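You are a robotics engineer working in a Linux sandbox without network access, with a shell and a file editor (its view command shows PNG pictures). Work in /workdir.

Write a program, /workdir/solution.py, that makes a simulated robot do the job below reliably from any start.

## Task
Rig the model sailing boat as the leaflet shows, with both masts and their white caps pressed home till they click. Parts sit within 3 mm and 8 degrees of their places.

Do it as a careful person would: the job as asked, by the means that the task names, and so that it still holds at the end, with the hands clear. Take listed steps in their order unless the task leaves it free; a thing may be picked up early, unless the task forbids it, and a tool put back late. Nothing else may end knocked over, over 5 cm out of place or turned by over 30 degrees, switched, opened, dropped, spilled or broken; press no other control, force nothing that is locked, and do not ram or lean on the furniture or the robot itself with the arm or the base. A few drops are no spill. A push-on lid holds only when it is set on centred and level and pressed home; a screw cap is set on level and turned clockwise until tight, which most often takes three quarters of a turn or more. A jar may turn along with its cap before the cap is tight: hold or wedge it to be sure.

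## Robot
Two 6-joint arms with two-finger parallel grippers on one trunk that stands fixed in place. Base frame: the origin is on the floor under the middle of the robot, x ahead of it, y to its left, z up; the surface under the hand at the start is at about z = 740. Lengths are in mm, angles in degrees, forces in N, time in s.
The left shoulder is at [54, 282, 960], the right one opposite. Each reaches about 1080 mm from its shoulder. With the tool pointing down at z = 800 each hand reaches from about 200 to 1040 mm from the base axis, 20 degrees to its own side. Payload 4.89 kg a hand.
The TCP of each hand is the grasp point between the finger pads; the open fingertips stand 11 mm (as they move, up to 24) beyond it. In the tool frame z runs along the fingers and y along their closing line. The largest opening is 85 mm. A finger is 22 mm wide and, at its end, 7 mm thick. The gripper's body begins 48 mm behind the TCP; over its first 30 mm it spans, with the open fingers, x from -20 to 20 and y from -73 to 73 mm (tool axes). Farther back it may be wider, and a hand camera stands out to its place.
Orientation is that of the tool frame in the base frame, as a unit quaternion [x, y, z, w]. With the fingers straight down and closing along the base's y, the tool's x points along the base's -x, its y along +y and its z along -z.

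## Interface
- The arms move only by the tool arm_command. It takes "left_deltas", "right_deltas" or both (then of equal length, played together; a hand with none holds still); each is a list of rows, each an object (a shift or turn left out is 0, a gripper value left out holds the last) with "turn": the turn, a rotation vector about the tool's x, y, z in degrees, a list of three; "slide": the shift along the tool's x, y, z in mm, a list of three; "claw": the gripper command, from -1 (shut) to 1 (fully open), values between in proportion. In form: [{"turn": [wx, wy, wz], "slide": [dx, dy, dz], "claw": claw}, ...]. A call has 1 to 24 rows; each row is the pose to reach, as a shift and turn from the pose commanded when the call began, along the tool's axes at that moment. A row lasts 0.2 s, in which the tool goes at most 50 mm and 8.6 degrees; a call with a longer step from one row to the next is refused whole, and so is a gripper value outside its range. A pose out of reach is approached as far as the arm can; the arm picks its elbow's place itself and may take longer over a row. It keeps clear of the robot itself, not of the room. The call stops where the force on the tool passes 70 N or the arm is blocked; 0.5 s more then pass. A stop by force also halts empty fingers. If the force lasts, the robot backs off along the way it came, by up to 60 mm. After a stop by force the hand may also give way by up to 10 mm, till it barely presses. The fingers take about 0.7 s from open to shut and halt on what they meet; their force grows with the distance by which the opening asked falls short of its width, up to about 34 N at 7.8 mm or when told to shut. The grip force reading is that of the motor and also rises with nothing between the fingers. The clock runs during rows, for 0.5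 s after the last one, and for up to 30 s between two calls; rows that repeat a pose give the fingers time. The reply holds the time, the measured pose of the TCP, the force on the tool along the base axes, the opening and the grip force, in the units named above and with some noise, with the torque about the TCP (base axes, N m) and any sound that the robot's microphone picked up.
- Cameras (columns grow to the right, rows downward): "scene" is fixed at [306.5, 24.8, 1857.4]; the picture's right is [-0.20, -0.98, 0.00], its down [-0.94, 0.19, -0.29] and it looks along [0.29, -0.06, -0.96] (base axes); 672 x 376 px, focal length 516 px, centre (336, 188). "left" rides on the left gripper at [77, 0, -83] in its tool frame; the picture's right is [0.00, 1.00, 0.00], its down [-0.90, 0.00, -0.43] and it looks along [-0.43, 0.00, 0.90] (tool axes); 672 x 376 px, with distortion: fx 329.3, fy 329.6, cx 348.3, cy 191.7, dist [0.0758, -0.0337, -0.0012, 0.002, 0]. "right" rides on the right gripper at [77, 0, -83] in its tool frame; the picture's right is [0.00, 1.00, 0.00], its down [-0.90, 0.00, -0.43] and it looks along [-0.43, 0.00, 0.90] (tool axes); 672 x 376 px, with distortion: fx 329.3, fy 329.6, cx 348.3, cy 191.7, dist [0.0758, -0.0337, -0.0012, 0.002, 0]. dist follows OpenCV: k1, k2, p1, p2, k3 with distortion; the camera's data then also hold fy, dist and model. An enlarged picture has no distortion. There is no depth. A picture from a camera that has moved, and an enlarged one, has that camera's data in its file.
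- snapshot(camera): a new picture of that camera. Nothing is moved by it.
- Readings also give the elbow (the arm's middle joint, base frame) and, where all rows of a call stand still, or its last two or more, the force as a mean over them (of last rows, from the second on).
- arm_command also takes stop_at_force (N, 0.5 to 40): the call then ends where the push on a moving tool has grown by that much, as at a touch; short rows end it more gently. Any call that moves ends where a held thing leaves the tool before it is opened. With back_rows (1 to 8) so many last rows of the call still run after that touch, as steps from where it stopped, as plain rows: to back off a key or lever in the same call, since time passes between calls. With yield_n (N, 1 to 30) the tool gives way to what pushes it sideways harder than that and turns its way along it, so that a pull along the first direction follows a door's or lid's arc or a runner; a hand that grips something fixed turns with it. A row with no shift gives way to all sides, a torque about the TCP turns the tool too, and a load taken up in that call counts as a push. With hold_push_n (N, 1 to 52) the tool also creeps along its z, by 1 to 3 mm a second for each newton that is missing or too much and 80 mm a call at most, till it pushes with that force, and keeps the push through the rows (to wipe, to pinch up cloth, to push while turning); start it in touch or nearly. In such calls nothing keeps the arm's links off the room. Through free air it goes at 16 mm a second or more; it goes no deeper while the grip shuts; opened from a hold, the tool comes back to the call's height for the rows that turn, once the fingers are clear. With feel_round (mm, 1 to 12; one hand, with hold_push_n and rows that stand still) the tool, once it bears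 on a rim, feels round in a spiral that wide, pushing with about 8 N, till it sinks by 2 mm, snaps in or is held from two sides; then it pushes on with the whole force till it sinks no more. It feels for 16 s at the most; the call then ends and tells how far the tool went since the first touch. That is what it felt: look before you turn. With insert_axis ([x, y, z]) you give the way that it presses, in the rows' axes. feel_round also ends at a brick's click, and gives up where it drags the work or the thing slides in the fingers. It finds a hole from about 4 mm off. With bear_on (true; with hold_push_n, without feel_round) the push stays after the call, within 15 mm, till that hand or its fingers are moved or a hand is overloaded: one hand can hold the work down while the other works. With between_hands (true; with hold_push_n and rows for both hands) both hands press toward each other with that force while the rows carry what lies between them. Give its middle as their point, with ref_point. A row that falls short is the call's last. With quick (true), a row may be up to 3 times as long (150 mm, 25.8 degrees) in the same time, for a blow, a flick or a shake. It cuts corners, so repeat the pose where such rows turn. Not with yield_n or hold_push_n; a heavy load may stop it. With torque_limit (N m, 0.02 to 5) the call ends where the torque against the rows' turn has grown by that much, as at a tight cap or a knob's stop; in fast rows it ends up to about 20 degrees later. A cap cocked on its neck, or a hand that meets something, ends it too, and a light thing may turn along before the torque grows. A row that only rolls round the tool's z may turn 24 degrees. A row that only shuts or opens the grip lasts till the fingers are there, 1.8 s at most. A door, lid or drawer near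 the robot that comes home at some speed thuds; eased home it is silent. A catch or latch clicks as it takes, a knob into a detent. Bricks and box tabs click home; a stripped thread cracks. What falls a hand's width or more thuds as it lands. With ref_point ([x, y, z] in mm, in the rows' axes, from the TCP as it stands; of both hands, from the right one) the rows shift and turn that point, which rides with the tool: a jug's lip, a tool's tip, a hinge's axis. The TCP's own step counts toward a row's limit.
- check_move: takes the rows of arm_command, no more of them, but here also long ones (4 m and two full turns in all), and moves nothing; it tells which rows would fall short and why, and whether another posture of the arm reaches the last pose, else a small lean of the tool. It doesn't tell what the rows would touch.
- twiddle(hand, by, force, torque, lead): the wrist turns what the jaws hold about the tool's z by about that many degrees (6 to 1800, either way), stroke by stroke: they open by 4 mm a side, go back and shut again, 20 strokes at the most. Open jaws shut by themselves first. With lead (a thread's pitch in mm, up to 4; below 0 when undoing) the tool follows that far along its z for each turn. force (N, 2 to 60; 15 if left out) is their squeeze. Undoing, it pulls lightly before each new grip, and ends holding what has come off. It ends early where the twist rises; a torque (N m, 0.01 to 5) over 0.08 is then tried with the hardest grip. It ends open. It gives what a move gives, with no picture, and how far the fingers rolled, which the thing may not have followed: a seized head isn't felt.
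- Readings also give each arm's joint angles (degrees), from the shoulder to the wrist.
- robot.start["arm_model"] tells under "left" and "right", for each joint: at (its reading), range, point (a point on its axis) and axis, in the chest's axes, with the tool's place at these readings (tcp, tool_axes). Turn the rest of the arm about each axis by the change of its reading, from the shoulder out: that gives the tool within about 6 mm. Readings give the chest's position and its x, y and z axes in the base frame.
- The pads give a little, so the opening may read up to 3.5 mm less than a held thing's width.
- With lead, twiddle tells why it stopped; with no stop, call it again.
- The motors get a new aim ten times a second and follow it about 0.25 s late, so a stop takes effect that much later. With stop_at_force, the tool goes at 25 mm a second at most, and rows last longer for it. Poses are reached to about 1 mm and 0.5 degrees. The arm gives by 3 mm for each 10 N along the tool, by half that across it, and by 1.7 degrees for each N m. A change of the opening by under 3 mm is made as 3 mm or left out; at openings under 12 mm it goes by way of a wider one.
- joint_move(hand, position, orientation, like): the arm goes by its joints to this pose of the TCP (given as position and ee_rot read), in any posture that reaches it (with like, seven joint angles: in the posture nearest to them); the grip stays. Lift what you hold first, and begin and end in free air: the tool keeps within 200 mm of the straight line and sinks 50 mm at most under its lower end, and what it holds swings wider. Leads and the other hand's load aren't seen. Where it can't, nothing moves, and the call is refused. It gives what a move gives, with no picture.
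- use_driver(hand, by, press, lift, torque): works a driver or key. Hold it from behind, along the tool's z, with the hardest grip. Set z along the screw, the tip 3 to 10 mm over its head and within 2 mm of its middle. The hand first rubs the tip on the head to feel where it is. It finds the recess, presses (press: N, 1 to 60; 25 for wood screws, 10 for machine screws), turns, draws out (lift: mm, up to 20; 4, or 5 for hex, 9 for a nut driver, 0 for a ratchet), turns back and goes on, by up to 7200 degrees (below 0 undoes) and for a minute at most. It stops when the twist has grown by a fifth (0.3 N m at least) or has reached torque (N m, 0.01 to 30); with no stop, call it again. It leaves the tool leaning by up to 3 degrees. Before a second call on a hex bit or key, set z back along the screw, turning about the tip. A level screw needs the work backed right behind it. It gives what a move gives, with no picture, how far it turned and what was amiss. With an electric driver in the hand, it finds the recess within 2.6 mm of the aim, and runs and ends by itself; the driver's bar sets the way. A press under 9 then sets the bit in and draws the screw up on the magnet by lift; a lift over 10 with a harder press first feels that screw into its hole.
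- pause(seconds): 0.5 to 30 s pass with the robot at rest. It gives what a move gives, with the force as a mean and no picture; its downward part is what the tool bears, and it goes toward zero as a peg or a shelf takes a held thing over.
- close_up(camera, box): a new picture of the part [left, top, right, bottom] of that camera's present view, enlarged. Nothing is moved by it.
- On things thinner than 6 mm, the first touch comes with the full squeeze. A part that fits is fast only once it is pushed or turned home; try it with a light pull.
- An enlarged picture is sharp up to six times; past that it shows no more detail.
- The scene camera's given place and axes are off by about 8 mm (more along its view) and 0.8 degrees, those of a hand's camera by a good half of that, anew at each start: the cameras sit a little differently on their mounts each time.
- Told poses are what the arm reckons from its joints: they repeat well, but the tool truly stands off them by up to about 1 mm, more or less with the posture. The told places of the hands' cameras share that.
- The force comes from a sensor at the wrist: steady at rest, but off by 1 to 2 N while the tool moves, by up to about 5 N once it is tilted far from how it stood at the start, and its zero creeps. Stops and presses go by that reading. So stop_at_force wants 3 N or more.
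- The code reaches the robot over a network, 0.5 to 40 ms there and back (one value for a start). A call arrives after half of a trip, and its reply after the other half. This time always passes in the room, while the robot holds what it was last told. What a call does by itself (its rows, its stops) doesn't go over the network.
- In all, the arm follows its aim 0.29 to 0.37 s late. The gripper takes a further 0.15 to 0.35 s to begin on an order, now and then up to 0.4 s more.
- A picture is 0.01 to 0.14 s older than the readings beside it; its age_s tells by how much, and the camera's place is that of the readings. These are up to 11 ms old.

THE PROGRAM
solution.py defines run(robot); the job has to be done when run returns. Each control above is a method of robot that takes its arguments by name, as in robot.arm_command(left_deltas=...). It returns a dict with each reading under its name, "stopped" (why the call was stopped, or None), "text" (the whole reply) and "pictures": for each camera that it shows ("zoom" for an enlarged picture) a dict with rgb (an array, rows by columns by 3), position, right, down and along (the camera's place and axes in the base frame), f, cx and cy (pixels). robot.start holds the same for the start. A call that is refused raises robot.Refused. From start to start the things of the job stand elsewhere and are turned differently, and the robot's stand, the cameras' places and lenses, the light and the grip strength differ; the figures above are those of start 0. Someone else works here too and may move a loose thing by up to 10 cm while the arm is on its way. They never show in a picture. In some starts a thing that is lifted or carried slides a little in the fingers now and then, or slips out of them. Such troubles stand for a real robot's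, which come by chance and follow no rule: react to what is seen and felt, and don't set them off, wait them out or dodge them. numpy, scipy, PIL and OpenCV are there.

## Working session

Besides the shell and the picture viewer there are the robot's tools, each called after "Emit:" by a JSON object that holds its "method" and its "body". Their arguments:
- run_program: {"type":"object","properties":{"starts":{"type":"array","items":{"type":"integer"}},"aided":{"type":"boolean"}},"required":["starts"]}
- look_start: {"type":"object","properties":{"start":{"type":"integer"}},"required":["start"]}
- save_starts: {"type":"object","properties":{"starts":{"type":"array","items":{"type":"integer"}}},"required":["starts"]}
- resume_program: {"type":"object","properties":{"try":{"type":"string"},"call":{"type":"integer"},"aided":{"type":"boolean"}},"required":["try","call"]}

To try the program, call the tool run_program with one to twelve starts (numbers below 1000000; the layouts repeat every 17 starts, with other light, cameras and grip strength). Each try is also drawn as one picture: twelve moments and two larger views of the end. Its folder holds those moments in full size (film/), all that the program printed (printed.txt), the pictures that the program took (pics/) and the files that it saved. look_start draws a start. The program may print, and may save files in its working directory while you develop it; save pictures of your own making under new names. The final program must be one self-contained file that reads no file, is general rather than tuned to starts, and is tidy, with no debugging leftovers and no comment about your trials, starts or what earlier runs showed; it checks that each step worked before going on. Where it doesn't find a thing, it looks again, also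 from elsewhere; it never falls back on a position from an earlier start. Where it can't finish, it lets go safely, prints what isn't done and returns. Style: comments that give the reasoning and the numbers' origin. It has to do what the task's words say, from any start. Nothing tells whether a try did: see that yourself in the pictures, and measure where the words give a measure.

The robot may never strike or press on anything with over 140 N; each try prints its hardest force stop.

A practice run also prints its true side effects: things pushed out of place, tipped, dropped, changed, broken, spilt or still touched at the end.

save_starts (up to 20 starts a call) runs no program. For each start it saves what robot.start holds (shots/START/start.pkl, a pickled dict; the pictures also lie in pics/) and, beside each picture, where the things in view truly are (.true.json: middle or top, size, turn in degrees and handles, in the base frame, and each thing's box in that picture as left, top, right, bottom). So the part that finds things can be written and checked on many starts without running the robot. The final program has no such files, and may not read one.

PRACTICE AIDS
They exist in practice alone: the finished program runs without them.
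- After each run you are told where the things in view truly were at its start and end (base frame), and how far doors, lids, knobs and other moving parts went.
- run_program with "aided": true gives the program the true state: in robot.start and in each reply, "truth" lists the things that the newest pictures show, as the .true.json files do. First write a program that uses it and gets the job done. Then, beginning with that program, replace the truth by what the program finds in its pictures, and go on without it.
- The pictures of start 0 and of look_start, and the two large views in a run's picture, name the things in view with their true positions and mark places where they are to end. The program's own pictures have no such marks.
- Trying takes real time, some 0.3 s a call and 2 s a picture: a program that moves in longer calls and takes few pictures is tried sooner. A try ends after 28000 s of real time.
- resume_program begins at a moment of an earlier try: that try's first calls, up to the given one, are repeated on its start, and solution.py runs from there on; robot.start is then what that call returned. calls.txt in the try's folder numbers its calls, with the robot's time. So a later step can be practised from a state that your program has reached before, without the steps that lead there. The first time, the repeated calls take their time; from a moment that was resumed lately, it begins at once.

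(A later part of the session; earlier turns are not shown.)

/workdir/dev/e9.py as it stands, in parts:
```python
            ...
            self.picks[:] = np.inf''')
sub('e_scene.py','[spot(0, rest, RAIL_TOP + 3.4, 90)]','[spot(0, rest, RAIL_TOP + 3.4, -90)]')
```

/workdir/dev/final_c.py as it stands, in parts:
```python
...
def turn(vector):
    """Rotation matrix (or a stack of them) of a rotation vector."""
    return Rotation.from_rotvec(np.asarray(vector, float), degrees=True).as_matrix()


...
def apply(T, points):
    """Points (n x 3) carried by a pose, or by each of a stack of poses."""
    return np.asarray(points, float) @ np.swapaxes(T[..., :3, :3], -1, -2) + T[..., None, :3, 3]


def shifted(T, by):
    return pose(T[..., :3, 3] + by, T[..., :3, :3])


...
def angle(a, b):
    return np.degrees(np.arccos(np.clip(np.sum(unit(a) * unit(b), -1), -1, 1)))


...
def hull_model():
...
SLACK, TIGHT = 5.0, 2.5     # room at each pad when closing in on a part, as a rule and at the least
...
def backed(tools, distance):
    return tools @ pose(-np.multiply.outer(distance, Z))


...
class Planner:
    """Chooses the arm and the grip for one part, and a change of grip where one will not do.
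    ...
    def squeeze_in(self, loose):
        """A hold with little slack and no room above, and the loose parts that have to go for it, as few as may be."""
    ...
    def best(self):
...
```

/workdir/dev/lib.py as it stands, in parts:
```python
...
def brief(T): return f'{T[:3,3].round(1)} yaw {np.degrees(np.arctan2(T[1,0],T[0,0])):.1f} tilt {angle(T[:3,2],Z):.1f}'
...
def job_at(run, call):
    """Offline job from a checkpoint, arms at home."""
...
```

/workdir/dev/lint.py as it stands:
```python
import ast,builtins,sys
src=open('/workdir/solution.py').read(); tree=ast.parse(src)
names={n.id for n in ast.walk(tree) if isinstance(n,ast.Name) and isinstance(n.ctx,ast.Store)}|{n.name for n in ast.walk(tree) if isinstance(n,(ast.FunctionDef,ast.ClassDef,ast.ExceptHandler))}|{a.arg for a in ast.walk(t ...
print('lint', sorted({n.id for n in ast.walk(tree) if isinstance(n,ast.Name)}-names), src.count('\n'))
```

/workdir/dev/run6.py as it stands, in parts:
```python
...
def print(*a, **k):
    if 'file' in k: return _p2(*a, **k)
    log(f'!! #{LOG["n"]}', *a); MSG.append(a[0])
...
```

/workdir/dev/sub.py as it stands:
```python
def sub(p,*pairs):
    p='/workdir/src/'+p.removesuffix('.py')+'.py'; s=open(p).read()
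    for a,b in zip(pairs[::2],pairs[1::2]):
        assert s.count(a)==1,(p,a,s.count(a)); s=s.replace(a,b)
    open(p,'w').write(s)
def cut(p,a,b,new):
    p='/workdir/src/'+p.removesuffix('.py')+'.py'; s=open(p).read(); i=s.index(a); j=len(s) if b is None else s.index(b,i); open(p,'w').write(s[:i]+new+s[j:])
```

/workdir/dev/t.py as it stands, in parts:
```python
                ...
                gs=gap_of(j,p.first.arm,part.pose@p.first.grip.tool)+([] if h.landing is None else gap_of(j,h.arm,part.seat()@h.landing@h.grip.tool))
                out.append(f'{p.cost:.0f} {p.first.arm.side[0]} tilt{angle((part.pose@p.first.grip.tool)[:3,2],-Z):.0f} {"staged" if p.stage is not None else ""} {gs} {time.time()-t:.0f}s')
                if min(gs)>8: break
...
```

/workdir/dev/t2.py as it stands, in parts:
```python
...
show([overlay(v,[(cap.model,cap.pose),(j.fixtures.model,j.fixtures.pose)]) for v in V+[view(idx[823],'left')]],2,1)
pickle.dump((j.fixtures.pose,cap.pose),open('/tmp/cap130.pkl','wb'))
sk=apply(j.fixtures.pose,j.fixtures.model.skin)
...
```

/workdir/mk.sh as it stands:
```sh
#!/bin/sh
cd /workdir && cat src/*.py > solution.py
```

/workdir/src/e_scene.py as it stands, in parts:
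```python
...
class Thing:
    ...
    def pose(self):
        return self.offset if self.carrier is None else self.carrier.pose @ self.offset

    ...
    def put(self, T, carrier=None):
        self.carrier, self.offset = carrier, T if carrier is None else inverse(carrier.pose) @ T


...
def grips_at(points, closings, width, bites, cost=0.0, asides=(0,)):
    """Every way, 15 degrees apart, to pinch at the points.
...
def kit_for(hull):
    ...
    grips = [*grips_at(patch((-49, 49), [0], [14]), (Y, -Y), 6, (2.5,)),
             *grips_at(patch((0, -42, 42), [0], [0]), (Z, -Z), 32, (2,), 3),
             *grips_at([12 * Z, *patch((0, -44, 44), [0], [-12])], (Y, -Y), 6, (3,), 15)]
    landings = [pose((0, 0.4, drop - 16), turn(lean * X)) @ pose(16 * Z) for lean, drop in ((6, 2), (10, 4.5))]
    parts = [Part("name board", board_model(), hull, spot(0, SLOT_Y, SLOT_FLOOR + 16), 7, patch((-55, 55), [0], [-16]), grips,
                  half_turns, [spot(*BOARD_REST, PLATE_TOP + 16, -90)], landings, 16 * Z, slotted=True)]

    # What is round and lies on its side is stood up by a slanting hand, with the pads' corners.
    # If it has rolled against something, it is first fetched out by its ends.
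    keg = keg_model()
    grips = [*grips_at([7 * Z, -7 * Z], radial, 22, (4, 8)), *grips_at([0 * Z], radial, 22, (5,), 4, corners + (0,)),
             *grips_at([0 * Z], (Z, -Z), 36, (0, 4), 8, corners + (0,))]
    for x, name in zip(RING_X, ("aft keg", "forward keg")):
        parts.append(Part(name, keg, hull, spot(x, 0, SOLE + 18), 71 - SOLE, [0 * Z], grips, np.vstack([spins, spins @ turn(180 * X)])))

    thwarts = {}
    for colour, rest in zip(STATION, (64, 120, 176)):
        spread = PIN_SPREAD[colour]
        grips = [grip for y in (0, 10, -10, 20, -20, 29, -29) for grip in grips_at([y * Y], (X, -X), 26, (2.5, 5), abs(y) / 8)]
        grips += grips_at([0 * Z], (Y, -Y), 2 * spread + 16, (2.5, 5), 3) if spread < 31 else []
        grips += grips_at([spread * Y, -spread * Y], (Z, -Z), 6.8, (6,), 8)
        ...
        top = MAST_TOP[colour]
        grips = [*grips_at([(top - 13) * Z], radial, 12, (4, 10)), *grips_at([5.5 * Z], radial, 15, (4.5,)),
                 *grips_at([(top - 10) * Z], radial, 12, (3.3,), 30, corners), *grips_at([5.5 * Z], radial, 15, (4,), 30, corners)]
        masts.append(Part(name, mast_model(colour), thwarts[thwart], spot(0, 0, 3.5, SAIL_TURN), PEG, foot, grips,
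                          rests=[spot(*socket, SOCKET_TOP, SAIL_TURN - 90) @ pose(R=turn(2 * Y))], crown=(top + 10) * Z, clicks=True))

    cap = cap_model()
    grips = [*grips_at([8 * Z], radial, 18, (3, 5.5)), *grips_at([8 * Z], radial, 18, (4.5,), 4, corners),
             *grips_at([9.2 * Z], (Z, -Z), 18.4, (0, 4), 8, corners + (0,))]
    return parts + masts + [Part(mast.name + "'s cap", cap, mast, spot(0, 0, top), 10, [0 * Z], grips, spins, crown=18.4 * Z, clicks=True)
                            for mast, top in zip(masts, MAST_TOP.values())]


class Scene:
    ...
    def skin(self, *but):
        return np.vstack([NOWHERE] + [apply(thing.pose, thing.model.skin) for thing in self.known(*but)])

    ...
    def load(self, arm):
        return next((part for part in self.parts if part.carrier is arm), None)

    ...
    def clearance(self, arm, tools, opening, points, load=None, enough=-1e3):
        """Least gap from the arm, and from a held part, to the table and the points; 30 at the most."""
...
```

View /tmp/m.png

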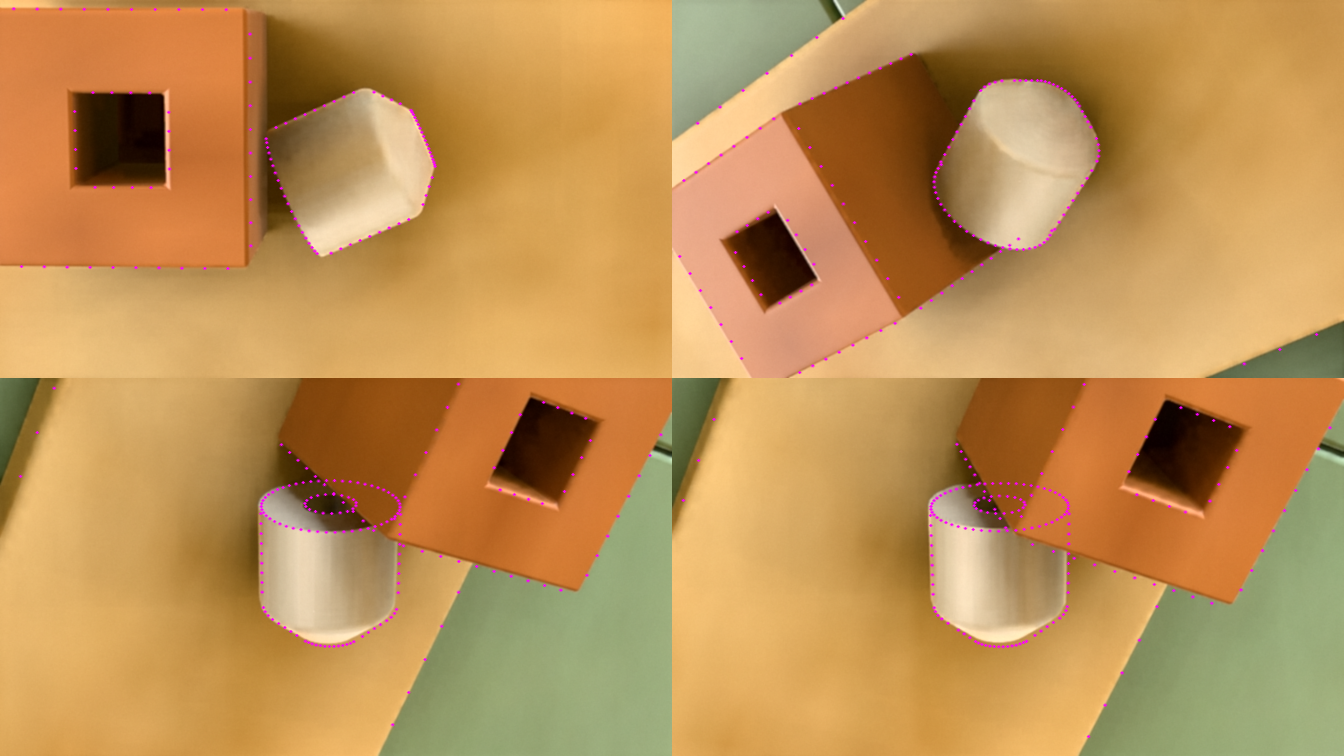

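```bash
cd /workdir/dev; cat > e.py <<'EOF'
from sub import *
sub('e_scene.py',
"""    # If it has rolled against something, it is first fetched out by its ends.
""",
"""    # If it has rolled against something, it is first fetched out by both its ends, or by the free one.
""",
"""             *grips_at([0 * Z], (Z, -Z), 36, (0, 4), 8, corners + (0,))]
""",
"""             *grips_at([0 * Z], (Z, -Z), 36, (0, 4), 8, corners + (0,)), *grips_at([8 * Z, -8 * Z], radial, 22, (5,), 24, corners)]
""",
"""             *grips_at([9.2 * Z], (Z, -Z), 18.4, (0, 4), 8, corners + (0,))]
""",
"""             *grips_at([9.2 * Z], (Z, -Z), 18.4, (0, 4), 8, corners + (0,)), *grips_at([2 * Z, 12 * Z], radial, 18, (4,), 24, corners)]
""")
EOF
python3 e.py; cat > t4.py <<'EOF'
from off import *
with contextlib.redirect_stdout(io.StringIO()): j=job_at('034s79',603)
F,C=pickle.load(open('/tmp/cap130.pkl','rb')); j.fixtures.put(F); j.neighbour.put(F)
cap=j.parts[-1]; allg=list(cap.grips); oldg=[g for g in allg if g.point[2] not in (2,12)]
print(len(allg),len(oldg))
def tell(T,grips):
    cap.put(T); cap.grips=grips; t=time.time(); cap.doubtful=False
    try:
        with contextlib.redirect_stdout(io.StringIO()): p=Planner(j,cap).best()
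        h=p.first; w=SLACK; how=f'{p.cost:.0f} '+('staged' if p.stage is not None else 'direct')
    except HemmedIn:
        h,_=Planner(j,cap).squeeze_in([]); w=TIGHT; how='squeeze'
        if h is None: return f'NONE {time.time()-t:.0f}s'
    tool=T@h.grip.tool
    gap=j.clearance(h.arm,backed(tool,(0,12,35)),h.grip.width+2*w,j.skin(cap))
    return f'{how} z{h.grip.point[2]:.0f} tilt{angle(tool[:3,2],-Z):.0f} gap {gap:.1f} {time.time()-t:.0f}s'
C=C.copy()
print('130',tell(C,oldg),'->',tell(C,allg),flush=True)
for a in eval(sys.argv[1]):
    R=turn(a*Z)@turn(-90*Y)@turn(4*Z)     # axis toward -x at a = 0
    T=pose((0,0,0),R); sk=apply(T,cap.model.skin); T=shifted(T,np.array([-150.3-sk[:,0].max(),-410-apply(T,[cap.model.middle])[0,1],8-sk[:,2].min()]))
    print(a,tell(F@T,oldg),'->',tell(F@T,allg),flush=True)
EOF
(timeout 400 python3 t4.py "(0,15,35,45)" > /tmp/a.txt 2>&1 & timeout 400 python3 t4.py "(60,75,135,160)" > /tmp/b.txt 2>&1; wait); cat /tmp/a.txt /tmp/b.txt
```

```text
4896 2592
130 132 staged z8 tilt25 gap -0.3 10s -> 61 staged z12 tilt11 gap 2.7 12s
0 46 staged z8 tilt4 gap 4.3 10s -> 54 staged z8 tilt4 gap 4.3 12s
15 62 staged z8 tilt4 gap 2.0 9s -> 44 staged z8 tilt4 gap 2.0 11s
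35 NONE 11s -> 70 staged z12 tilt4 gap 0.8 13s
45 NONE 12s -> 125 staged z12 tilt19 gap 0.1 13s
4896 2592
130 132 staged z8 tilt25 gap -0.3 10s -> 61 staged z12 tilt11 gap 2.7 12s
60 86 staged z9 tilt19 gap 0.3 9s -> 83 staged z9 tilt19 gap 0.3 13s
75 51 staged z9 tilt4 gap 3.0 10s -> 48 staged z9 tilt4 gap 3.0 12s
135 NONE 12s -> 142 staged z2 tilt4 gap -0.3 13s
160 53 staged z8 tilt4 gap 1.8 10s -> 94 direct z2 tilt18 gap 1.3 12s
```

```bash
cd /workdir; sed -i 's/radial, 22, (5,), 24, corners)\]/radial, 22, (5,), 36, corners)]/; s/radial, 18, (4,), 24, corners)\]/radial, 18, (4,), 36, corners)]/' src/e_scene.py; grep -n "36, corners" src/e_scene.py | awk '{print length($0)": "$0}'; cat dev/rs.sh dev/run2.py dev/b.sh; cd dev; cat > t5.py <<'EOF'
from off import *
S=pickle.load(open('/workdir/runs/034_start79/state_603.pkl','rb'))
F,C=pickle.load(open('/tmp/cap130.pkl','rb')); cal=pickle.load(open('/tmp/cal130.pkl','rb'))
S['err']=[cal[s][0] for s in('left','right')]; S['gains']=[cal[s][1] for s in('left','right')]; S['n']=678
T=S['things']; H=T[0][0]; print(brief(H), apply(H,[hull_model().middle]))
T[0]=(pose((783,29,H[2,3]),turn(94*Z)),)+T[0][1:]
T[1]=(F,)+T[1][1:]; T[3]=(F,)+T[3][1:]
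T[-1]=(C,None,(False,False,True),None)
pickle.dump(S,open('/workdir/runs/049_start130/state_678.pkl','wb')); print([t[2] for t in T])
EOF
python3 t5.py; grep "hull" ../runs/034_start79/log.txt | tail -1
```

```text
135: 144:             *grips_at([0 * Z], (Z, -Z), 36, (0, 4), 8, corners + (0,)), *grips_at([8 * Z, -8 * Z], radial, 22, (5,), 36, corners)]
139: 186:             *grips_at([9.2 * Z], (Z, -Z), 18.4, (0, 4), 8, corners + (0,)), *grips_at([2 * Z, 12 * Z], radial, 18, (4,), 36, corners)]
#!/bin/sh
# rs.sh RUN CALL : build a dev solution that resumes from a checkpoint
cat > /workdir/dev/run2.py <<EOF
def run(robot):
    j=restore(Job,Spy(robot),'/workdir/runs/$1/state_$2.pkl'); j.take_stock=lambda:0
    $3
    j.work(); print('left:',[p.name for p in j.parts if not p.done])
EOF
/workdir/dev/b.sh run2
def run(robot):
    j=restore(Job,Spy(robot),'/workdir/runs/039_start21/state_423.pkl'); j.take_stock=lambda:0
    p=[p for p in j.parts if p.name=='pole 3'][0]; p.tries=10; j.next_part=lambda f=j.next_part: None if p.done or p.tries>=16 else f()
    j.work(); print('left:',[p.name for p in j.parts if not p.done])
#!/bin/sh
cd /workdir && cat src/*.py dev/log.py dev/${1:-run2}.py > solution.py && python3 dev/lint.py
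[776.7  27.8 740.8] yaw 94.0 tilt 0.2 [[782.04  28.32 791.34]]
[(0, 0, False), (0, 0, True), (0, 0, True), (0, 0, True), (True, False, False), (True, False, False), (True, False, False), (True, False, False), (True, False, False), (True, False, False), (True, False, False), (True, False, False), (True, False, False), (True, False, False), (True, False, False), (True, False, False), (True, False, False), (True, True, False), (True, True, False), (True, True, False), (False, False, True)]
  hull [777.3  28.7 739.6] yaw 94.2 tilt 0.1
```

```bash
cd /workdir/dev; sed -i '/^T\[0\]=/d' t5.py; python3 t5.py >/dev/null; cd ..; dev/rs.sh 049_start130 678 "j.find_hull()"
```

```text
lint [] 2678
```

Emit:
{"method": "resume_program", "body": {"try": "049_start130", "call": 678, "aided": false}}

```text
start 130: the program ran to its end; ended at 1719 s after 94 calls; force stops 0; side effects: none; picture: runs/050_start130/film.png
truly, at the start (base frame, mm): model boat hull middle [856.0, -25.0, 790.0], turned 91.0 degrees; hiking pole middle [683.0, -400.0, 763.0], turned 90.0 degrees; hiking pole middle [683.0, -368.0, 763.0], turned 90.0 degrees; hiking pole middle [683.0, -336.0, 763.0], turned 90.0 degrees; hiking pole middle [683.0, -304.0, 763.0], turned 90.0 degrees; hiking pole middle [683.0, -272.0, 763.0], turned 90.0 degrees; hiking pole middle [680.0, -237.0, 763.0], turned 90.0 degrees; thwart middle [629.0, -139.0, 761.0], turned 88.0 degrees; thwart middle [635.0, -95.0, 761.0], turned 90.0 degrees; thwart middle [635.0, -39.0, 761.0], turned 90.0 degrees; water keg middle [728.0, -99.0, 758.0], turned -55.0 degrees; water keg middle [563.0, -289.0, 758.0], turned 158.0 degrees; name board middle [635.0, 165.0, 764.0], turned 90.0 degrees;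 steering oar middle [880.0, 384.0, 782.0], turned 90.0 degrees; mainsail middle [667.0, 373.0, 851.0], turned 90.0 degrees; foresail middle [1052.0, 379.0, 746.0], turned -140.0 degrees
truly, at the end (base frame, mm): model boat hull middle [783.0, 29.0, 790.0], turned 94.0 degrees; hiking pole middle [758.0, -104.0, 830.0], turned 95.0 degrees; hiking pole middle [759.0, -71.0, 830.0], turned 94.0 degrees; hiking pole middle [758.0, -40.0, 830.0], turned 94.0 degrees; hiking pole middle [757.0, -7.0, 830.0], turned 94.0 degrees; hiking pole middle [754.0, 25.0, 830.0], turned 94.0 degrees; hiking pole middle [750.0, 57.0, 830.0], turned 94.0 degrees; thwart middle [767.0, 177.0, 828.0], turned 94.0 degrees; thwart middle [773.0, 93.0, 828.0], turned 94.0 degrees; thwart middle [792.0, -177.0, 828.0], turned 94.0 degrees; water keg middle [789.0, -136.0, 821.0], turned 103.0 degrees; water keg middle [770.0, 136.0, 821.0], turned -127.0 degrees; name board middle [844.0, 33.0, 776.0], turned 94.0 degrees; steering oar middle [796.0, -228.0, 832.0], turned 94.0 degrees; mainsail middle [813.0, 36.0, 905.0], turned 94.0 degrees; foresail middle [794.0, 142.0, 890.0], turned 96.0 degrees
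left: []
```

```bash
cd /workdir; cut -c1-190 runs/050_start130/log.txt | grep -v "^   #\|cand" | head -40; ./mk.sh; python3 dev/lint.py; diff dev/final_c.py solution.py; cp solution.py dev/final_d.py; md5sum solution.py
```

```text
   short #684 left 3.1 [ 377.83  558.42 1148.39] 684.0 [[212.0, 579.0, 1390.0], [308.0, 487.0, 1390.0], [377.0, 559.0, 1390.0]]
  hull [775.7  27.3 740.4] yaw 94.4 tilt 0.4
 plan foresail's cap cost 68 10s left pt [ 0.  0. 12.] w18 c36 tilt 8 stage [549.3 305.1 749. ] yaw 128.2 tilt 90.0 
 picked foresail's cap #698 o18.0
== foresail's cap done=False call 705 t=1586
 plan foresail's cap cost 58 10s left pt [0. 0. 8.] w18 c4 tilt 27  left pt [0. 0. 8.] w18 c4 tilt 60
 picked foresail's cap #715 o16.8
  line v10 #719 0.74 miss [-1.9 -0.9 37.8] hand [ 3.3  1.5  0.1 -0.3 -2.6 -0.4]
  line v11 #723 0.74/0.82 miss [-0.2  0.1 22.5] hand [ 3.4  1.1 -0.1 -0.  -2.2 -0.6]
  line v13 #726 0.77/0.80 miss [ 0.6 -0.  14.1] hand [ 3.4  1.4  0.2  0.3 -2.9 -0.7]
  line v15 #729 0.73/0.84 miss [0.2 0.6 1. ] hand [ 3.5  1.5 -0.2  0.5 -3.  -0.9]
  inspect foresail's cap v17+  0.72/0.87 [-0.1  0.6 -0.2 -0.6  0.1 -0.5] True clicked
== foresail's cap done=True call 737 t=1656
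  hull [776.9  27.6 739.9] yaw 94.2 tilt 0.1
!! #772 left: []
lint [] 2579
1250c1250
<     # If it has rolled against something, it is first fetched out by its ends.
---
>     # If it has rolled against something, it is first fetched out by both its ends, or by the free one.
1253c1253
<              *grips_at([0 * Z], (Z, -Z), 36, (0, 4), 8, corners + (0,))]
---
>              *grips_at([0 * Z], (Z, -Z), 36, (0, 4), 8, corners + (0,)), *grips_at([8 * Z, -8 * Z], radial, 22, (5,), 36, corners)]
1295c1295
<              *grips_at([9.2 * Z], (Z, -Z), 18.4, (0, 4), 8, corners + (0,))]
---
>              *grips_at([9.2 * Z], (Z, -Z), 18.4, (0, 4), 8, corners + (0,)), *grips_at([2 * Z, 12 * Z], radial, 18, (4,), 36, corners)]
fae7dc4161e2a4e975e8b46d6fa57852  solution.py
```

View /workdir/runs/050_start130/film.png

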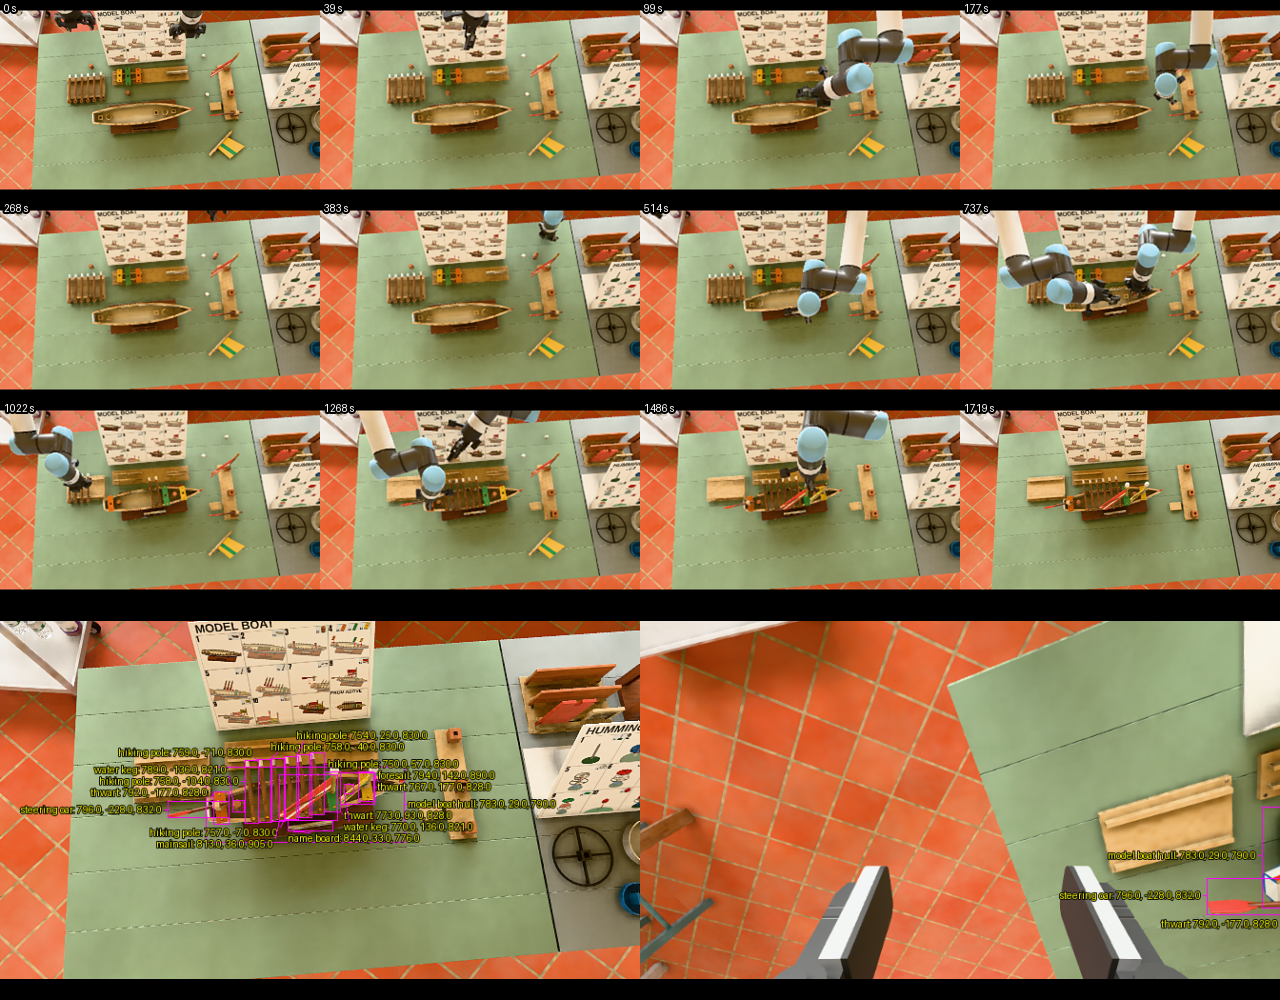

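Emit:
{"method": "run_program", "body": {"starts": [125,126,128,134,136,138,146,147,154,156], "aided": false}}

```text
start 125: the program ran to its end; ended at 1228 s after 651 calls; force stops 0; side effects: none; picture: runs/051_start125/film.png
truly, at the start (base frame, mm): model boat hull middle [531.0, 17.0, 790.0], turned -90.0 degrees; hiking pole middle [716.0, 400.0, 763.0], turned -90.0 degrees; hiking pole middle [716.0, 368.0, 763.0], turned -90.0 degrees; hiking pole middle [716.0, 336.0, 763.0], turned -90.0 degrees; hiking pole middle [716.0, 304.0, 763.0], turned -90.0 degrees; hiking pole middle [716.0, 272.0, 763.0], turned -90.0 degrees; hiking pole middle [702.0, 236.0, 763.0], turned -87.0 degrees; thwart middle [765.0, 151.0, 761.0], turned -90.0 degrees; thwart middle [765.0, 95.0, 761.0], turned -90.0 degrees; thwart middle [766.0, 38.0, 761.0], turned -91.0 degrees; water keg middle [667.0, -7.0, 758.0], turned -11.0 degrees; water keg middle [669.0, -73.0, 758.0], turned 162.0 degrees; name board middle [765.0, -165.0, 764.0], turned -90.0 degrees; steering oar middle [520.0, -384.0, 782.0], turned -90.0 degrees; mainsail middle [734.0, -373.0, 851.0], turned -90.0 degrees; foresail middle [606.0, -395.0, 837.0], turned -90.0 degrees
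truly, at the end (base frame, mm): model boat hull middle [551.0, 17.0, 790.0], turned -94.0 degrees; hiking pole middle [593.0, 145.0, 830.0], turned -94.0 degrees; hiking pole middle [589.0, 113.0, 830.0], turned -94.0 degrees; hiking pole middle [584.0, 81.0, 830.0], turned -94.0 degrees; hiking pole middle [581.0, 50.0, 830.0], turned -94.0 degrees; hiking pole middle [580.0, 18.0, 830.0], turned -94.0 degrees; hiking pole middle [579.0, -14.0, 830.0], turned -94.0 degrees; thwart middle [546.0, -132.0, 828.0], turned -94.0 degrees; thwart middle [552.0, -47.0, 828.0], turned -95.0 degrees; thwart middle [570.0, 223.0, 828.0], turned -94.0 degrees; water keg middle [567.0, 183.0, 821.0], turned -156.0 degrees; water keg middle [549.0, -90.0, 821.0], turned 173.0 degrees; name board middle [490.0, 23.0, 776.0], turned 86.0 degrees; steering oar middle [573.0, 274.0, 832.0], turned -94.0 degrees; mainsail middle [522.0, 15.0, 905.0], turned -95.0 degrees; foresail middle [527.0, -92.0, 890.0], turned -95.0 degrees
advance: the name board is not where it was
advance: the foresail is caught on something
The boat is rigged.

start 126: the program ran to its end; ended at 1177 s after 599 calls; force stops 0; side effects: none; picture: runs/051_start126/film.png
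truly, at the start (base frame, mm): model boat hull middle [657.0, -71.0, 790.0], turned -93.0 degrees; hiking pole middle [836.0, 353.0, 763.0], turned -88.0 degrees; hiking pole middle [816.0, 318.0, 763.0], turned -90.0 degrees; hiking pole middle [816.0, 286.0, 763.0], turned -90.0 degrees; hiking pole middle [816.0, 254.0, 763.0], turned -90.0 degrees; hiking pole middle [816.0, 222.0, 763.0], turned -90.0 degrees; hiking pole middle [816.0, 190.0, 763.0], turned -90.0 degrees; thwart middle [865.0, 101.0, 761.0], turned -90.0 degrees; thwart middle [865.0, 45.0, 761.0], turned -90.0 degrees; thwart middle [865.0, -11.0, 761.0], turned -90.0 degrees; water keg middle [780.0, -26.0, 758.0], turned -51.0 degrees; water keg middle [879.0, -350.0, 758.0], turned -87.0 degrees; name board middle [865.0, -215.0, 764.0], turned -90.0 degrees; steering oar middle [620.0, -434.0, 782.0], turned -90.0 degrees; mainsail middle [871.0, -524.0, 776.0], turned 49.0 degrees; foresail middle [679.0, -437.0, 761.0], turned 10.0 degrees
truly, at the end (base frame, mm): model boat hull middle [657.0, -71.0, 790.0], turned -93.0 degrees; hiking pole middle [698.0, 57.0, 830.0], turned -93.0 degrees; hiking pole middle [693.0, 25.0, 830.0], turned -93.0 degrees; hiking pole middle [690.0, -6.0, 830.0], turned -93.0 degrees; hiking pole middle [688.0, -38.0, 830.0], turned -93.0 degrees; hiking pole middle [686.0, -70.0, 830.0], turned -93.0 degrees; hiking pole middle [686.0, -102.0, 830.0], turned -93.0 degrees; thwart middle [654.0, -221.0, 828.0], turned -93.0 degrees; thwart middle [659.0, -135.0, 828.0], turned -92.0 degrees; thwart middle [673.0, 135.0, 828.0], turned -93.0 degrees; water keg middle [671.0, 94.0, 821.0], turned 79.0 degrees; water keg middle [657.0, -178.0, 821.0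], turned -112.0 degrees; name board middle [596.0, -67.0, 776.0], turned -93.0 degrees; steering oar middle [676.0, 186.0, 832.0], turned -93.0 degrees; mainsail middle [627.0, -75.0, 905.0], turned -93.0 degrees; foresail middle [635.0, -181.0, 890.0], turned -95.0 degrees
advance: the name board is not where it was
The boat is rigged.

start 128: the program ran to its end; ended at 1058 s after 546 calls; force stops 0; side effects: none; picture: runs/051_start128/film.png
truly, at the start (base frame, mm): model boat hull middle [584.0, 36.0, 790.0], turned -85.0 degrees; hiking pole middle [770.0, 459.0, 763.0], turned -89.0 degrees; hiking pole middle [766.0, 418.0, 763.0], turned -90.0 degrees; hiking pole middle [766.0, 386.0, 763.0], turned -90.0 degrees; hiking pole middle [766.0, 354.0, 763.0], turned -90.0 degrees; hiking pole middle [766.0, 322.0, 763.0], turned -90.0 degrees; hiking pole middle [766.0, 290.0, 763.0], turned -90.0 degrees; thwart middle [815.0, 201.0, 761.0], turned -90.0 degrees; thwart middle [815.0, 152.0, 761.0], turned -87.0 degrees; thwart middle [814.0, 85.0, 761.0], turned -87.0 degrees; water keg middle [738.0, -189.0, 758.0], turned 42.0 degrees; water keg middle [721.0, -39.0, 758.0], turned -155.0 degrees; name board middle [815.0, -115.0, 764.0], turned -90.0 degrees; steering oar middle [570.0, -334.0, 782.0], turned -90.0 degrees; mainsail middle [796.0, -321.0, 751.0], turned -140.0 degrees; foresail middle [656.0, -345.0, 837.0], turned -90.0 degrees
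truly, at the end (base frame, mm): model boat hull middle [584.0, 36.0, 790.0], turned -85.0 degrees; hiking pole middle [607.0, 170.0, 830.0], turned -85.0 degrees; hiking pole middle [608.0, 138.0, 830.0], turned -85.0 degrees; hiking pole middle [608.0, 105.0, 830.0], turned -85.0 degrees; hiking pole middle [609.0, 74.0, 830.0], turned -85.0 degrees; hiking pole middle [612.0, 42.0, 830.0], turned -85.0 degrees; hiking pole middle [617.0, 10.0, 830.0], turned -85.0 degrees; thwart middle [601.0, -112.0, 828.0], turned -85.0 degrees; thwart middle [594.0, -28.0, 828.0], turned -85.0 degrees; thwart middle [572.0, 242.0, 828.0], turned -85.0 degrees; water keg middle [576.0, 202.0, 821.0], turned 22.0 degrees; water keg middle [598.0, -71.0, 821.0], turned 143.0 degrees; name board middle [523.0, 31.0, 776.0], turned -85.0 degrees; steering oar middle [568.0, 294.0, 832.0], turned -85.0 degrees; mainsail middle [555.0, 29.0, 905.0], turned -85.0 degrees; foresail middle [576.0, -76.0, 890.0], turned -86.0 degrees
The boat is rigged.

start 134: the program ran to its end; ended at 1006 s after 542 calls; force stops 0; side effects: none; picture: runs/051_start134/film.png
truly, at the start (base frame, mm): model boat hull middle [531.0, 72.0, 790.0], turned -89.0 degrees; hiking pole middle [716.0, 450.0, 763.0], turned -90.0 degrees; hiking pole middle [716.0, 418.0, 763.0], turned -90.0 degrees; hiking pole middle [716.0, 386.0, 763.0], turned -90.0 degrees; hiking pole middle [716.0, 354.0, 763.0], turned -90.0 degrees; hiking pole middle [716.0, 322.0, 763.0], turned -90.0 degrees; hiking pole middle [716.0, 290.0, 763.0], turned -90.0 degrees; thwart middle [770.0, 174.0, 761.0], turned -93.0 degrees; thwart middle [763.0, 131.0, 761.0], turned -91.0 degrees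; thwart middle [765.0, 89.0, 761.0], turned -90.0 degrees; water keg middle [645.0, -47.0, 758.0], turned -136.0 degrees; water keg middle [837.0, -298.0, 758.0], turned -109.0 degrees; name board middle [765.0, -115.0, 764.0], turned -90.0 degrees; steering oar middle [520.0, -334.0, 782.0], turned -90.0 degrees; mainsail middle [733.0, -323.0, 851.0], turned -90.0 degrees; foresail middle [606.0, -345.0, 837.0], turned -90.0 degrees
truly, at the end (base frame, mm): model boat hull middle [531.0, 72.0, 790.0], turned -89.0 degrees; hiking pole middle [561.0, 203.0, 830.0], turned -89.0 degrees; hiking pole middle [560.0, 171.0, 830.0], turned -89.0 degrees; hiking pole middle [558.0, 139.0, 830.0], turned -89.0 degrees; hiking pole middle [559.0, 107.0, 830.0], turned -88.0 degrees; hiking pole middle [560.0, 76.0, 830.0], turned -89.0 degrees; hiking pole middle [562.0, 43.0, 830.0], turned -89.0 degrees; thwart middle [539.0, -77.0, 828.0], turned 91.0 degrees; thwart middle [538.0, 8.0, 828.0], turned -88.0 degrees; thwart middle [531.0, 279.0, 828.0], turned -89.0 degrees; water keg middle [538.0, -35.0, 821.0], turned 148.0 degrees; water keg middle [532.0, 239.0, 821.0], turned -86.0 degrees; name board middle [469.0, 71.0, 776.0], turned -89.0 degrees; steering oar middle [530.0, 330.0, 832.0], turned -89.0 degrees; mainsail middle [500.0, 66.0, 905.0], turned -88.0 degrees; foresail middle [517.0, -39.0, 890.0], turned -90.0 degrees
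The boat is rigged.

start 136: the program ran to its end; ended at 1121 s after 573 calls; force stops 0; side effects: none; picture: runs/051_start136/film.png
truly, at the start (base frame, mm): model boat hull middle [575.0, -16.0, 790.0], turned -90.0 degrees; hiking pole middle [716.0, 400.0, 763.0], turned -90.0 degrees; hiking pole middle [716.0, 368.0, 763.0], turned -90.0 degrees; hiking pole middle [716.0, 336.0, 763.0], turned -90.0 degrees; hiking pole middle [716.0, 304.0, 763.0], turned -90.0 degrees; hiking pole middle [716.0, 272.0, 763.0], turned -90.0 degrees; hiking pole middle [716.0, 240.0, 763.0], turned -90.0 degrees; thwart middle [763.0, 146.0, 761.0], turned -85.0 degrees; thwart middle [765.0, 95.0, 761.0], turned -90.0 degrees; thwart middle [762.0, 47.0, 761.0], turned -91.0 degrees; water keg middle [693.0, -142.0, 751.0], turned 88.0 degrees; water keg middle [726.0, -213.0, 766.0], turned 154.0 degrees; name board middle [765.0, -165.0, 764.0], turned -90.0 degrees; steering oar middle [520.0, -384.0, 782.0], turned -90.0 degrees; mainsail middle [777.0, -371.0, 750.0], turned 179.0 degrees; foresail middle [606.0, -395.0, 837.0], turned -90.0 degrees
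truly, at the end (base frame, mm): model boat hull middle [575.0, -16.0, 790.0], turned -90.0 degrees; hiking pole middle [608.0, 114.0, 830.0], turned -90.0 degrees; hiking pole middle [606.0, 82.0, 830.0], turned -90.0 degrees; hiking pole middle [605.0, 51.0, 830.0], turned -90.0 degrees; hiking pole middle [604.0, 19.0, 830.0], turned -90.0 degrees; hiking pole middle [604.0, -13.0, 830.0], turned -90.0 degrees; hiking pole middle [605.0, -45.0, 830.0], turned -90.0 degrees; thwart middle [580.0, -165.0, 828.0], turned -90.0 degrees; thwart middle [580.0, -80.0, 828.0], turned -89.0 degrees; thwart middle [580.0, 191.0, 828.0], turned -90.0 degrees; water keg middle [581.0, -123.0, 821.0], turned -31.0 degrees; water keg middle [579.0, 150.0, 821.0], turned -114.0 degrees; name board middle [513.0, -14.0, 776.0], turned -90.0 degrees; steering oar middle [580.0, 242.0, 832.0], turned -90.0 degrees; mainsail middle [542.0, -22.0, 905.0], turned -87.0 degrees; foresail middle [557.0, -127.0, 890.0], turned -89.0 degrees
The boat is rigged.

start 138: the program ran to its end; ended at 1047 s after 537 calls; force stops 0; side effects: none; picture: runs/051_start138/film.png
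truly, at the start (base frame, mm): model boat hull middle [627.0, 67.0, 790.0], turned -88.0 degrees; hiking pole middle [791.0, 506.0, 763.0], turned -87.0 degrees; hiking pole middle [766.0, 468.0, 763.0], turned -90.0 degrees; hiking pole middle [766.0, 436.0, 763.0], turned -90.0 degrees; hiking pole middle [766.0, 404.0, 763.0], turned -90.0 degrees; hiking pole middle [766.0, 372.0, 763.0], turned -90.0 degrees; hiking pole middle [766.0, 340.0, 763.0], turned -90.0 degrees; thwart middle [808.0, 242.0, 761.0], turned -90.0 degrees; thwart middle [815.0, 195.0, 761.0], turned -90.0 degrees; thwart middle [815.0, 139.0, 761.0], turned -90.0 degrees; water keg middle [777.0, -26.0, 766.0], turned 104.0 degrees; water keg middle [761.0, -74.0, 758.0], turned 173.0 degrees; name board middle [815.0, -65.0, 764.0], turned -90.0 degrees; steering oar middle [570.0, -284.0, 782.0], turned -90.0 degrees; mainsail middle [867.0, -256.0, 750.0], turned 173.0 degrees; foresail middle [656.0, -295.0, 837.0], turned -90.0 degrees
truly, at the end (base frame, mm): model boat hull middle [627.0, 67.0, 790.0], turned -88.0 degrees; hiking pole middle [657.0, 199.0, 830.0], turned -89.0 degrees; hiking pole middle [655.0, 167.0, 830.0], turned -89.0 degrees; hiking pole middle [654.0, 135.0, 830.0], turned -89.0 degrees; hiking pole middle [654.0, 103.0, 830.0], turned -89.0 degrees; hiking pole middle [655.0, 71.0, 830.0], turned -88.0 degrees; hiking pole middle [658.0, 39.0, 830.0], turned -88.0 degrees; thwart middle [635.0, -81.0, 828.0], turned -89.0 degrees; thwart middle [633.0, 3.0, 828.0], turned -89.0 degrees; thwart middle [626.0, 274.0, 828.0], turned -88.0 degrees; water keg middle [635.0, -39.0, 821.0], turned -126.0 degrees; water keg middle [628.0, 233.0, 821.0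], turned 56.0 degrees; name board middle [565.0, 66.0, 776.0], turned -88.0 degrees; steering oar middle [625.0, 325.0, 832.0], turned -88.0 degrees; mainsail middle [597.0, 62.0, 905.0], turned -89.0 degrees; foresail middle [613.0, -44.0, 890.0], turned -89.0 degrees
The boat is rigged.

start 146: the program ran to its end; ended at 1720 s after 927 calls; force stops 0; side effects: none; picture: runs/051_start146/film.png
truly, at the start (base frame, mm): model boat hull middle [675.0, 66.0, 790.0], turned 90.0 degrees; hiking pole middle [533.0, -350.0, 763.0], turned 90.0 degrees; hiking pole middle [533.0, -318.0, 763.0], turned 90.0 degrees; hiking pole middle [533.0, -286.0, 763.0], turned 90.0 degrees; hiking pole middle [533.0, -254.0, 763.0], turned 90.0 degrees; hiking pole middle [533.0, -222.0, 763.0], turned 90.0 degrees; hiking pole middle [533.0, -190.0, 763.0], turned 90.0 degrees; thwart middle [480.0, -91.0, 761.0], turned 94.0 degrees; thwart middle [485.0, -45.0, 761.0], turned 90.0 degrees; thwart middle [484.0, 51.0, 751.0], turned 93.0 degrees; water keg middle [543.0, 200.0, 758.0], turned -30.0 degrees; water keg middle [379.0, 311.0, 758.0], turned -109.0 degrees; name board middle [485.0, 215.0, 764.0], turned 90.0 degrees; steering oar middle [730.0, 434.0, 782.0], turned 90.0 degrees; mainsail middle [496.0, 446.0, 773.0], turned 70.0 degrees; foresail middle [644.0, 445.0, 837.0], turned 90.0 degrees
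truly, at the end (base frame, mm): model boat hull middle [675.0, 66.0, 790.0], turned 90.0 degrees; hiking pole middle [641.0, -65.0, 830.0], turned 90.0 degrees; hiking pole middle [644.0, -34.0, 830.0], turned 91.0 degrees; hiking pole middle [645.0, -2.0, 830.0], turned 91.0 degrees; hiking pole middle [647.0, 30.0, 830.0], turned 90.0 degrees; hiking pole middle [646.0, 62.0, 830.0], turned 90.0 degrees; hiking pole middle [645.0, 95.0, 830.0], turned 90.0 degrees; thwart middle [671.0, 215.0, 828.0], turned 90.0 degrees; thwart middle [670.0, 130.0, 828.0], turned 90.0 degrees; thwart middle [669.0, -141.0, 828.0], turned -90.0 degrees; water keg middle [670.0, -100.0, 821.0], turned 38.0 degrees; name board middle [736.0, 65.0, 776.0], turned 90.0 degrees; steering oar middle [669.0, -192.0, 832.0], turned 90.0 degrees; mainsail middle [705.0, 70.0, 905.0], turned 90.0 degrees; foresail middle [693.0, 177.0, 890.0], turned 90.0 degrees; masthead cap middle [670.0, 130.0, 1006.0], turned 123.0 degrees
advance: the name board is not where it was
advance: no way was found to grip the name board
advance: no way was found to grip the name board
advance: the fingers met something on their way to the name board
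advance: no way was found to grip the name board
advance: no way was found to grip the name board
advance: the foresail is caught on something
The boat is rigged.

start 147: the program ran to its end; ended at 2481 s after 1251 calls; force stops 0; side effects: none; picture: runs/051_start147/film.png
truly, at the start (base frame, mm): model boat hull middle [856.0, -25.0, 790.0], turned 91.0 degrees; hiking pole middle [683.0, -400.0, 763.0], turned 90.0 degrees; hiking pole middle [683.0, -368.0, 763.0], turned 90.0 degrees; hiking pole middle [683.0, -336.0, 763.0], turned 90.0 degrees; hiking pole middle [683.0, -304.0, 763.0], turned 90.0 degrees; hiking pole middle [683.0, -272.0, 763.0], turned 90.0 degrees; hiking pole middle [680.0, -237.0, 763.0], turned 90.0 degrees; thwart middle [629.0, -139.0, 761.0], turned 88.0 degrees; thwart middle [635.0, -95.0, 761.0], turned 90.0 degrees; thwart middle [635.0, -39.0, 761.0], turned 90.0 degrees; water keg middle [728.0, -99.0, 758.0], turned -55.0 degrees; water keg middle [563.0, -289.0, 758.0], turned 158.0 degrees; name board middle [635.0, 165.0, 764.0], turned 90.0 degrees; steering oar middle [880.0, 384.0, 782.0], turned 90.0 degrees; mainsail middle [667.0, 373.0, 851.0], turned 90.0 degrees; foresail middle [1052.0, 379.0, 746.0], turned -140.0 degrees
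truly, at the end (base frame, mm): model boat hull middle [782.0, 31.0, 790.0], turned 95.0 degrees; hiking pole middle [759.0, -102.0, 830.0], turned 95.0 degrees; hiking pole middle [759.0, -69.0, 830.0], turned 95.0 degrees; hiking pole middle [758.0, -38.0, 830.0], turned 95.0 degrees; hiking pole middle [757.0, -6.0, 830.0], turned 94.0 degrees; hiking pole middle [754.0, 26.0, 830.0], turned 94.0 degrees; hiking pole middle [749.0, 58.0, 830.0], turned 95.0 degrees; thwart middle [765.0, 179.0, 828.0], turned 95.0 degrees; thwart middle [771.0, 95.0, 828.0], turned 94.0 degrees; thwart middle [793.0, -175.0, 828.0], turned 95.0 degrees; water keg middle [768.0, 137.0, 821.0], turned 173.0 degrees; water keg middle [790.0, -134.0, 821.0], turned -50.0 degrees; name board middle [843.0, 35.0, 776.0], turned 95.0 degrees; steering oar middle [797.0, -226.0, 832.0], turned 95.0 degrees; mainsail middle [811.0, 38.0, 905.0], turned 95.0 degrees; foresail middle [790.0, 144.0, 890.0], turned 95.0 degrees
advance: the right arm was stopped on its way
advance: the steering oar is caught on something
advance: the steering oar slipped out of the fingers
advance: the steering oar is caught on something
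advance: the steering oar slipped out of the fingers
advance: the steering oar is caught on something
advance: the steering oar slipped out of the fingers
advance: the steering oar is caught on something
advance: the steering oar slipped out of the fingers
advance: the steering oar is caught on something
recover: the left arm was stopped on its way
advance: the steering oar is caught on something
advance: the steering oar slipped out of the fingers
advance: no place was found to put the foresail down
advance: no place was found to put the foresail down
The boat is rigged.

start 154: the program ran to its end; ended at 1364 s after 678 calls; force stops 0; side effects: none; picture: runs/051_start154/film.png
truly, at the start (base frame, mm): model boat hull middle [908.0, -16.0, 790.0], turned 94.0 degrees; hiking pole middle [751.0, -453.0, 763.0], turned 88.0 degrees; hiking pole middle [733.0, -418.0, 763.0], turned 90.0 degrees; hiking pole middle [733.0, -386.0, 763.0], turned 90.0 degrees; hiking pole middle [733.0, -354.0, 763.0], turned 90.0 degrees; hiking pole middle [733.0, -322.0, 763.0], turned 90.0 degrees; hiking pole middle [733.0, -290.0, 763.0], turned 90.0 degrees; thwart middle [687.0, -200.0, 761.0], turned 89.0 degrees; thwart middle [685.0, -145.0, 761.0], turned 90.0 degrees; thwart middle [685.0, -89.0, 761.0], turned 90.0 degrees; water keg middle [780.0, -146.0, 758.0], turned 173.0 degrees; water keg middle [763.0, 247.0, 758.0], turned -26.0 degrees; name board middle [685.0, 115.0, 764.0], turned 90.0 degrees; steering oar middle [930.0, 334.0, 782.0], turned 90.0 degrees; mainsail middle [595.0, 287.0, 746.0], turned -38.0 degrees; foresail middle [732.0, 414.0, 776.0], turned -171.0 degrees
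truly, at the end (base frame, mm): model boat hull middle [828.0, 41.0, 790.0], turned 98.0 degrees; hiking pole middle [812.0, -93.0, 830.0], turned 98.0 degrees; hiking pole middle [810.0, -61.0, 830.0], turned 97.0 degrees; hiking pole middle [808.0, -29.0, 830.0], turned 98.0 degrees; hiking pole middle [804.0, 3.0, 830.0], turned 98.0 degrees; hiking pole middle [800.0, 35.0, 830.0], turned 98.0 degrees; hiking pole middle [794.0, 66.0, 830.0], turned 98.0 degrees; thwart middle [803.0, 188.0, 828.0], turned 98.0 degrees; thwart middle [815.0, 104.0, 828.0], turned 98.0 degrees; thwart middle [851.0, -164.0, 828.0], turned 98.0 degrees; water keg middle [809.0, 147.0, 821.0], turned -98.0 degrees; water keg middle [845.0, -124.0, 821.0], turned 123.0 degrees; name board middle [889.0, 48.0, 776.0], turned 98.0 degrees; steering oar middle [858.0, -215.0, 832.0], turned 98.0 degrees; mainsail middle [857.0, 50.0, 905.0], turned 98.0 degrees; foresail middle [830.0, 154.0, 890.0], turned 97.0 degrees
The boat is rigged.

start 156: the program ran to its end; ended at 1441 s after 714 calls; force stops 0; side effects: none; picture: runs/051_start156/film.png
truly, at the start (base frame, mm): model boat hull middle [916.0, -91.0, 790.0], turned -79.0 degrees; hiking pole middle [685.0, -508.0, 763.0], turned 93.0 degrees; hiking pole middle [684.0, -468.0, 763.0], turned 90.0 degrees; hiking pole middle [684.0, -436.0, 763.0], turned 90.0 degrees; hiking pole middle [684.0, -404.0, 763.0], turned 90.0 degrees; hiking pole middle [684.0, -372.0, 763.0], turned 90.0 degrees; hiking pole middle [684.0, -340.0, 763.0], turned 90.0 degrees; thwart middle [637.0, -239.0, 761.0], turned 88.0 degrees; thwart middle [635.0, -195.0, 761.0], turned 90.0 degrees; thwart middle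 [633.0, -133.0, 761.0], turned 89.0 degrees; water keg middle [769.0, 146.0, 758.0], turned 6.0 degrees; water keg middle [733.0, -294.0, 758.0], turned -23.0 degrees; name board middle [635.0, 65.0, 764.0], turned 90.0 degrees; steering oar middle [880.0, 284.0, 782.0], turned 90.0 degrees; mainsail middle [667.0, 273.0, 851.0], turned 90.0 degrees; foresail middle [794.0, 295.0, 837.0], turned 90.0 degrees
truly, at the end (base frame, mm): model boat hull middle [847.0, -130.0, 790.0], turned -83.0 degrees; hiking pole middle [864.0, 4.0, 830.0], turned -83.0 degrees; hiking pole middle [866.0, -29.0, 830.0], turned -83.0 degrees; hiking pole middle [868.0, -60.0, 830.0], turned -83.0 degrees; hiking pole middle [871.0, -92.0, 830.0], turned -83.0 degrees; hiking pole middle [875.0, -125.0, 830.0], turned -83.0 degrees; hiking pole middle [881.0, -155.0, 830.0], turned -83.0 degrees; thwart middle [870.0, -277.0, 828.0], turned -83.0 degrees; thwart middle [860.0, -193.0, 828.0], turned 97.0 degrees; thwart middle [826.0, 75.0, 828.0], turned -83.0 degrees; water keg middle [866.0, -236.0, 821.0], turned 54.0 degrees; water keg middle [832.0, 35.0, 821.0], turned 149.0 degrees; name board middle [786.0, -137.0, 776.0], turned -83.0 degrees; steering oar middle [820.0, 126.0, 833.0], turned -83.0 degrees; mainsail middle [818.0, -139.0, 905.0], turned -83.0 degrees; foresail middle [844.0, -243.0, 890.0], turned -83.0 degrees
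advance: the name board is not where it was
advance: the right arm was stopped on its way
The boat is rigged.
```

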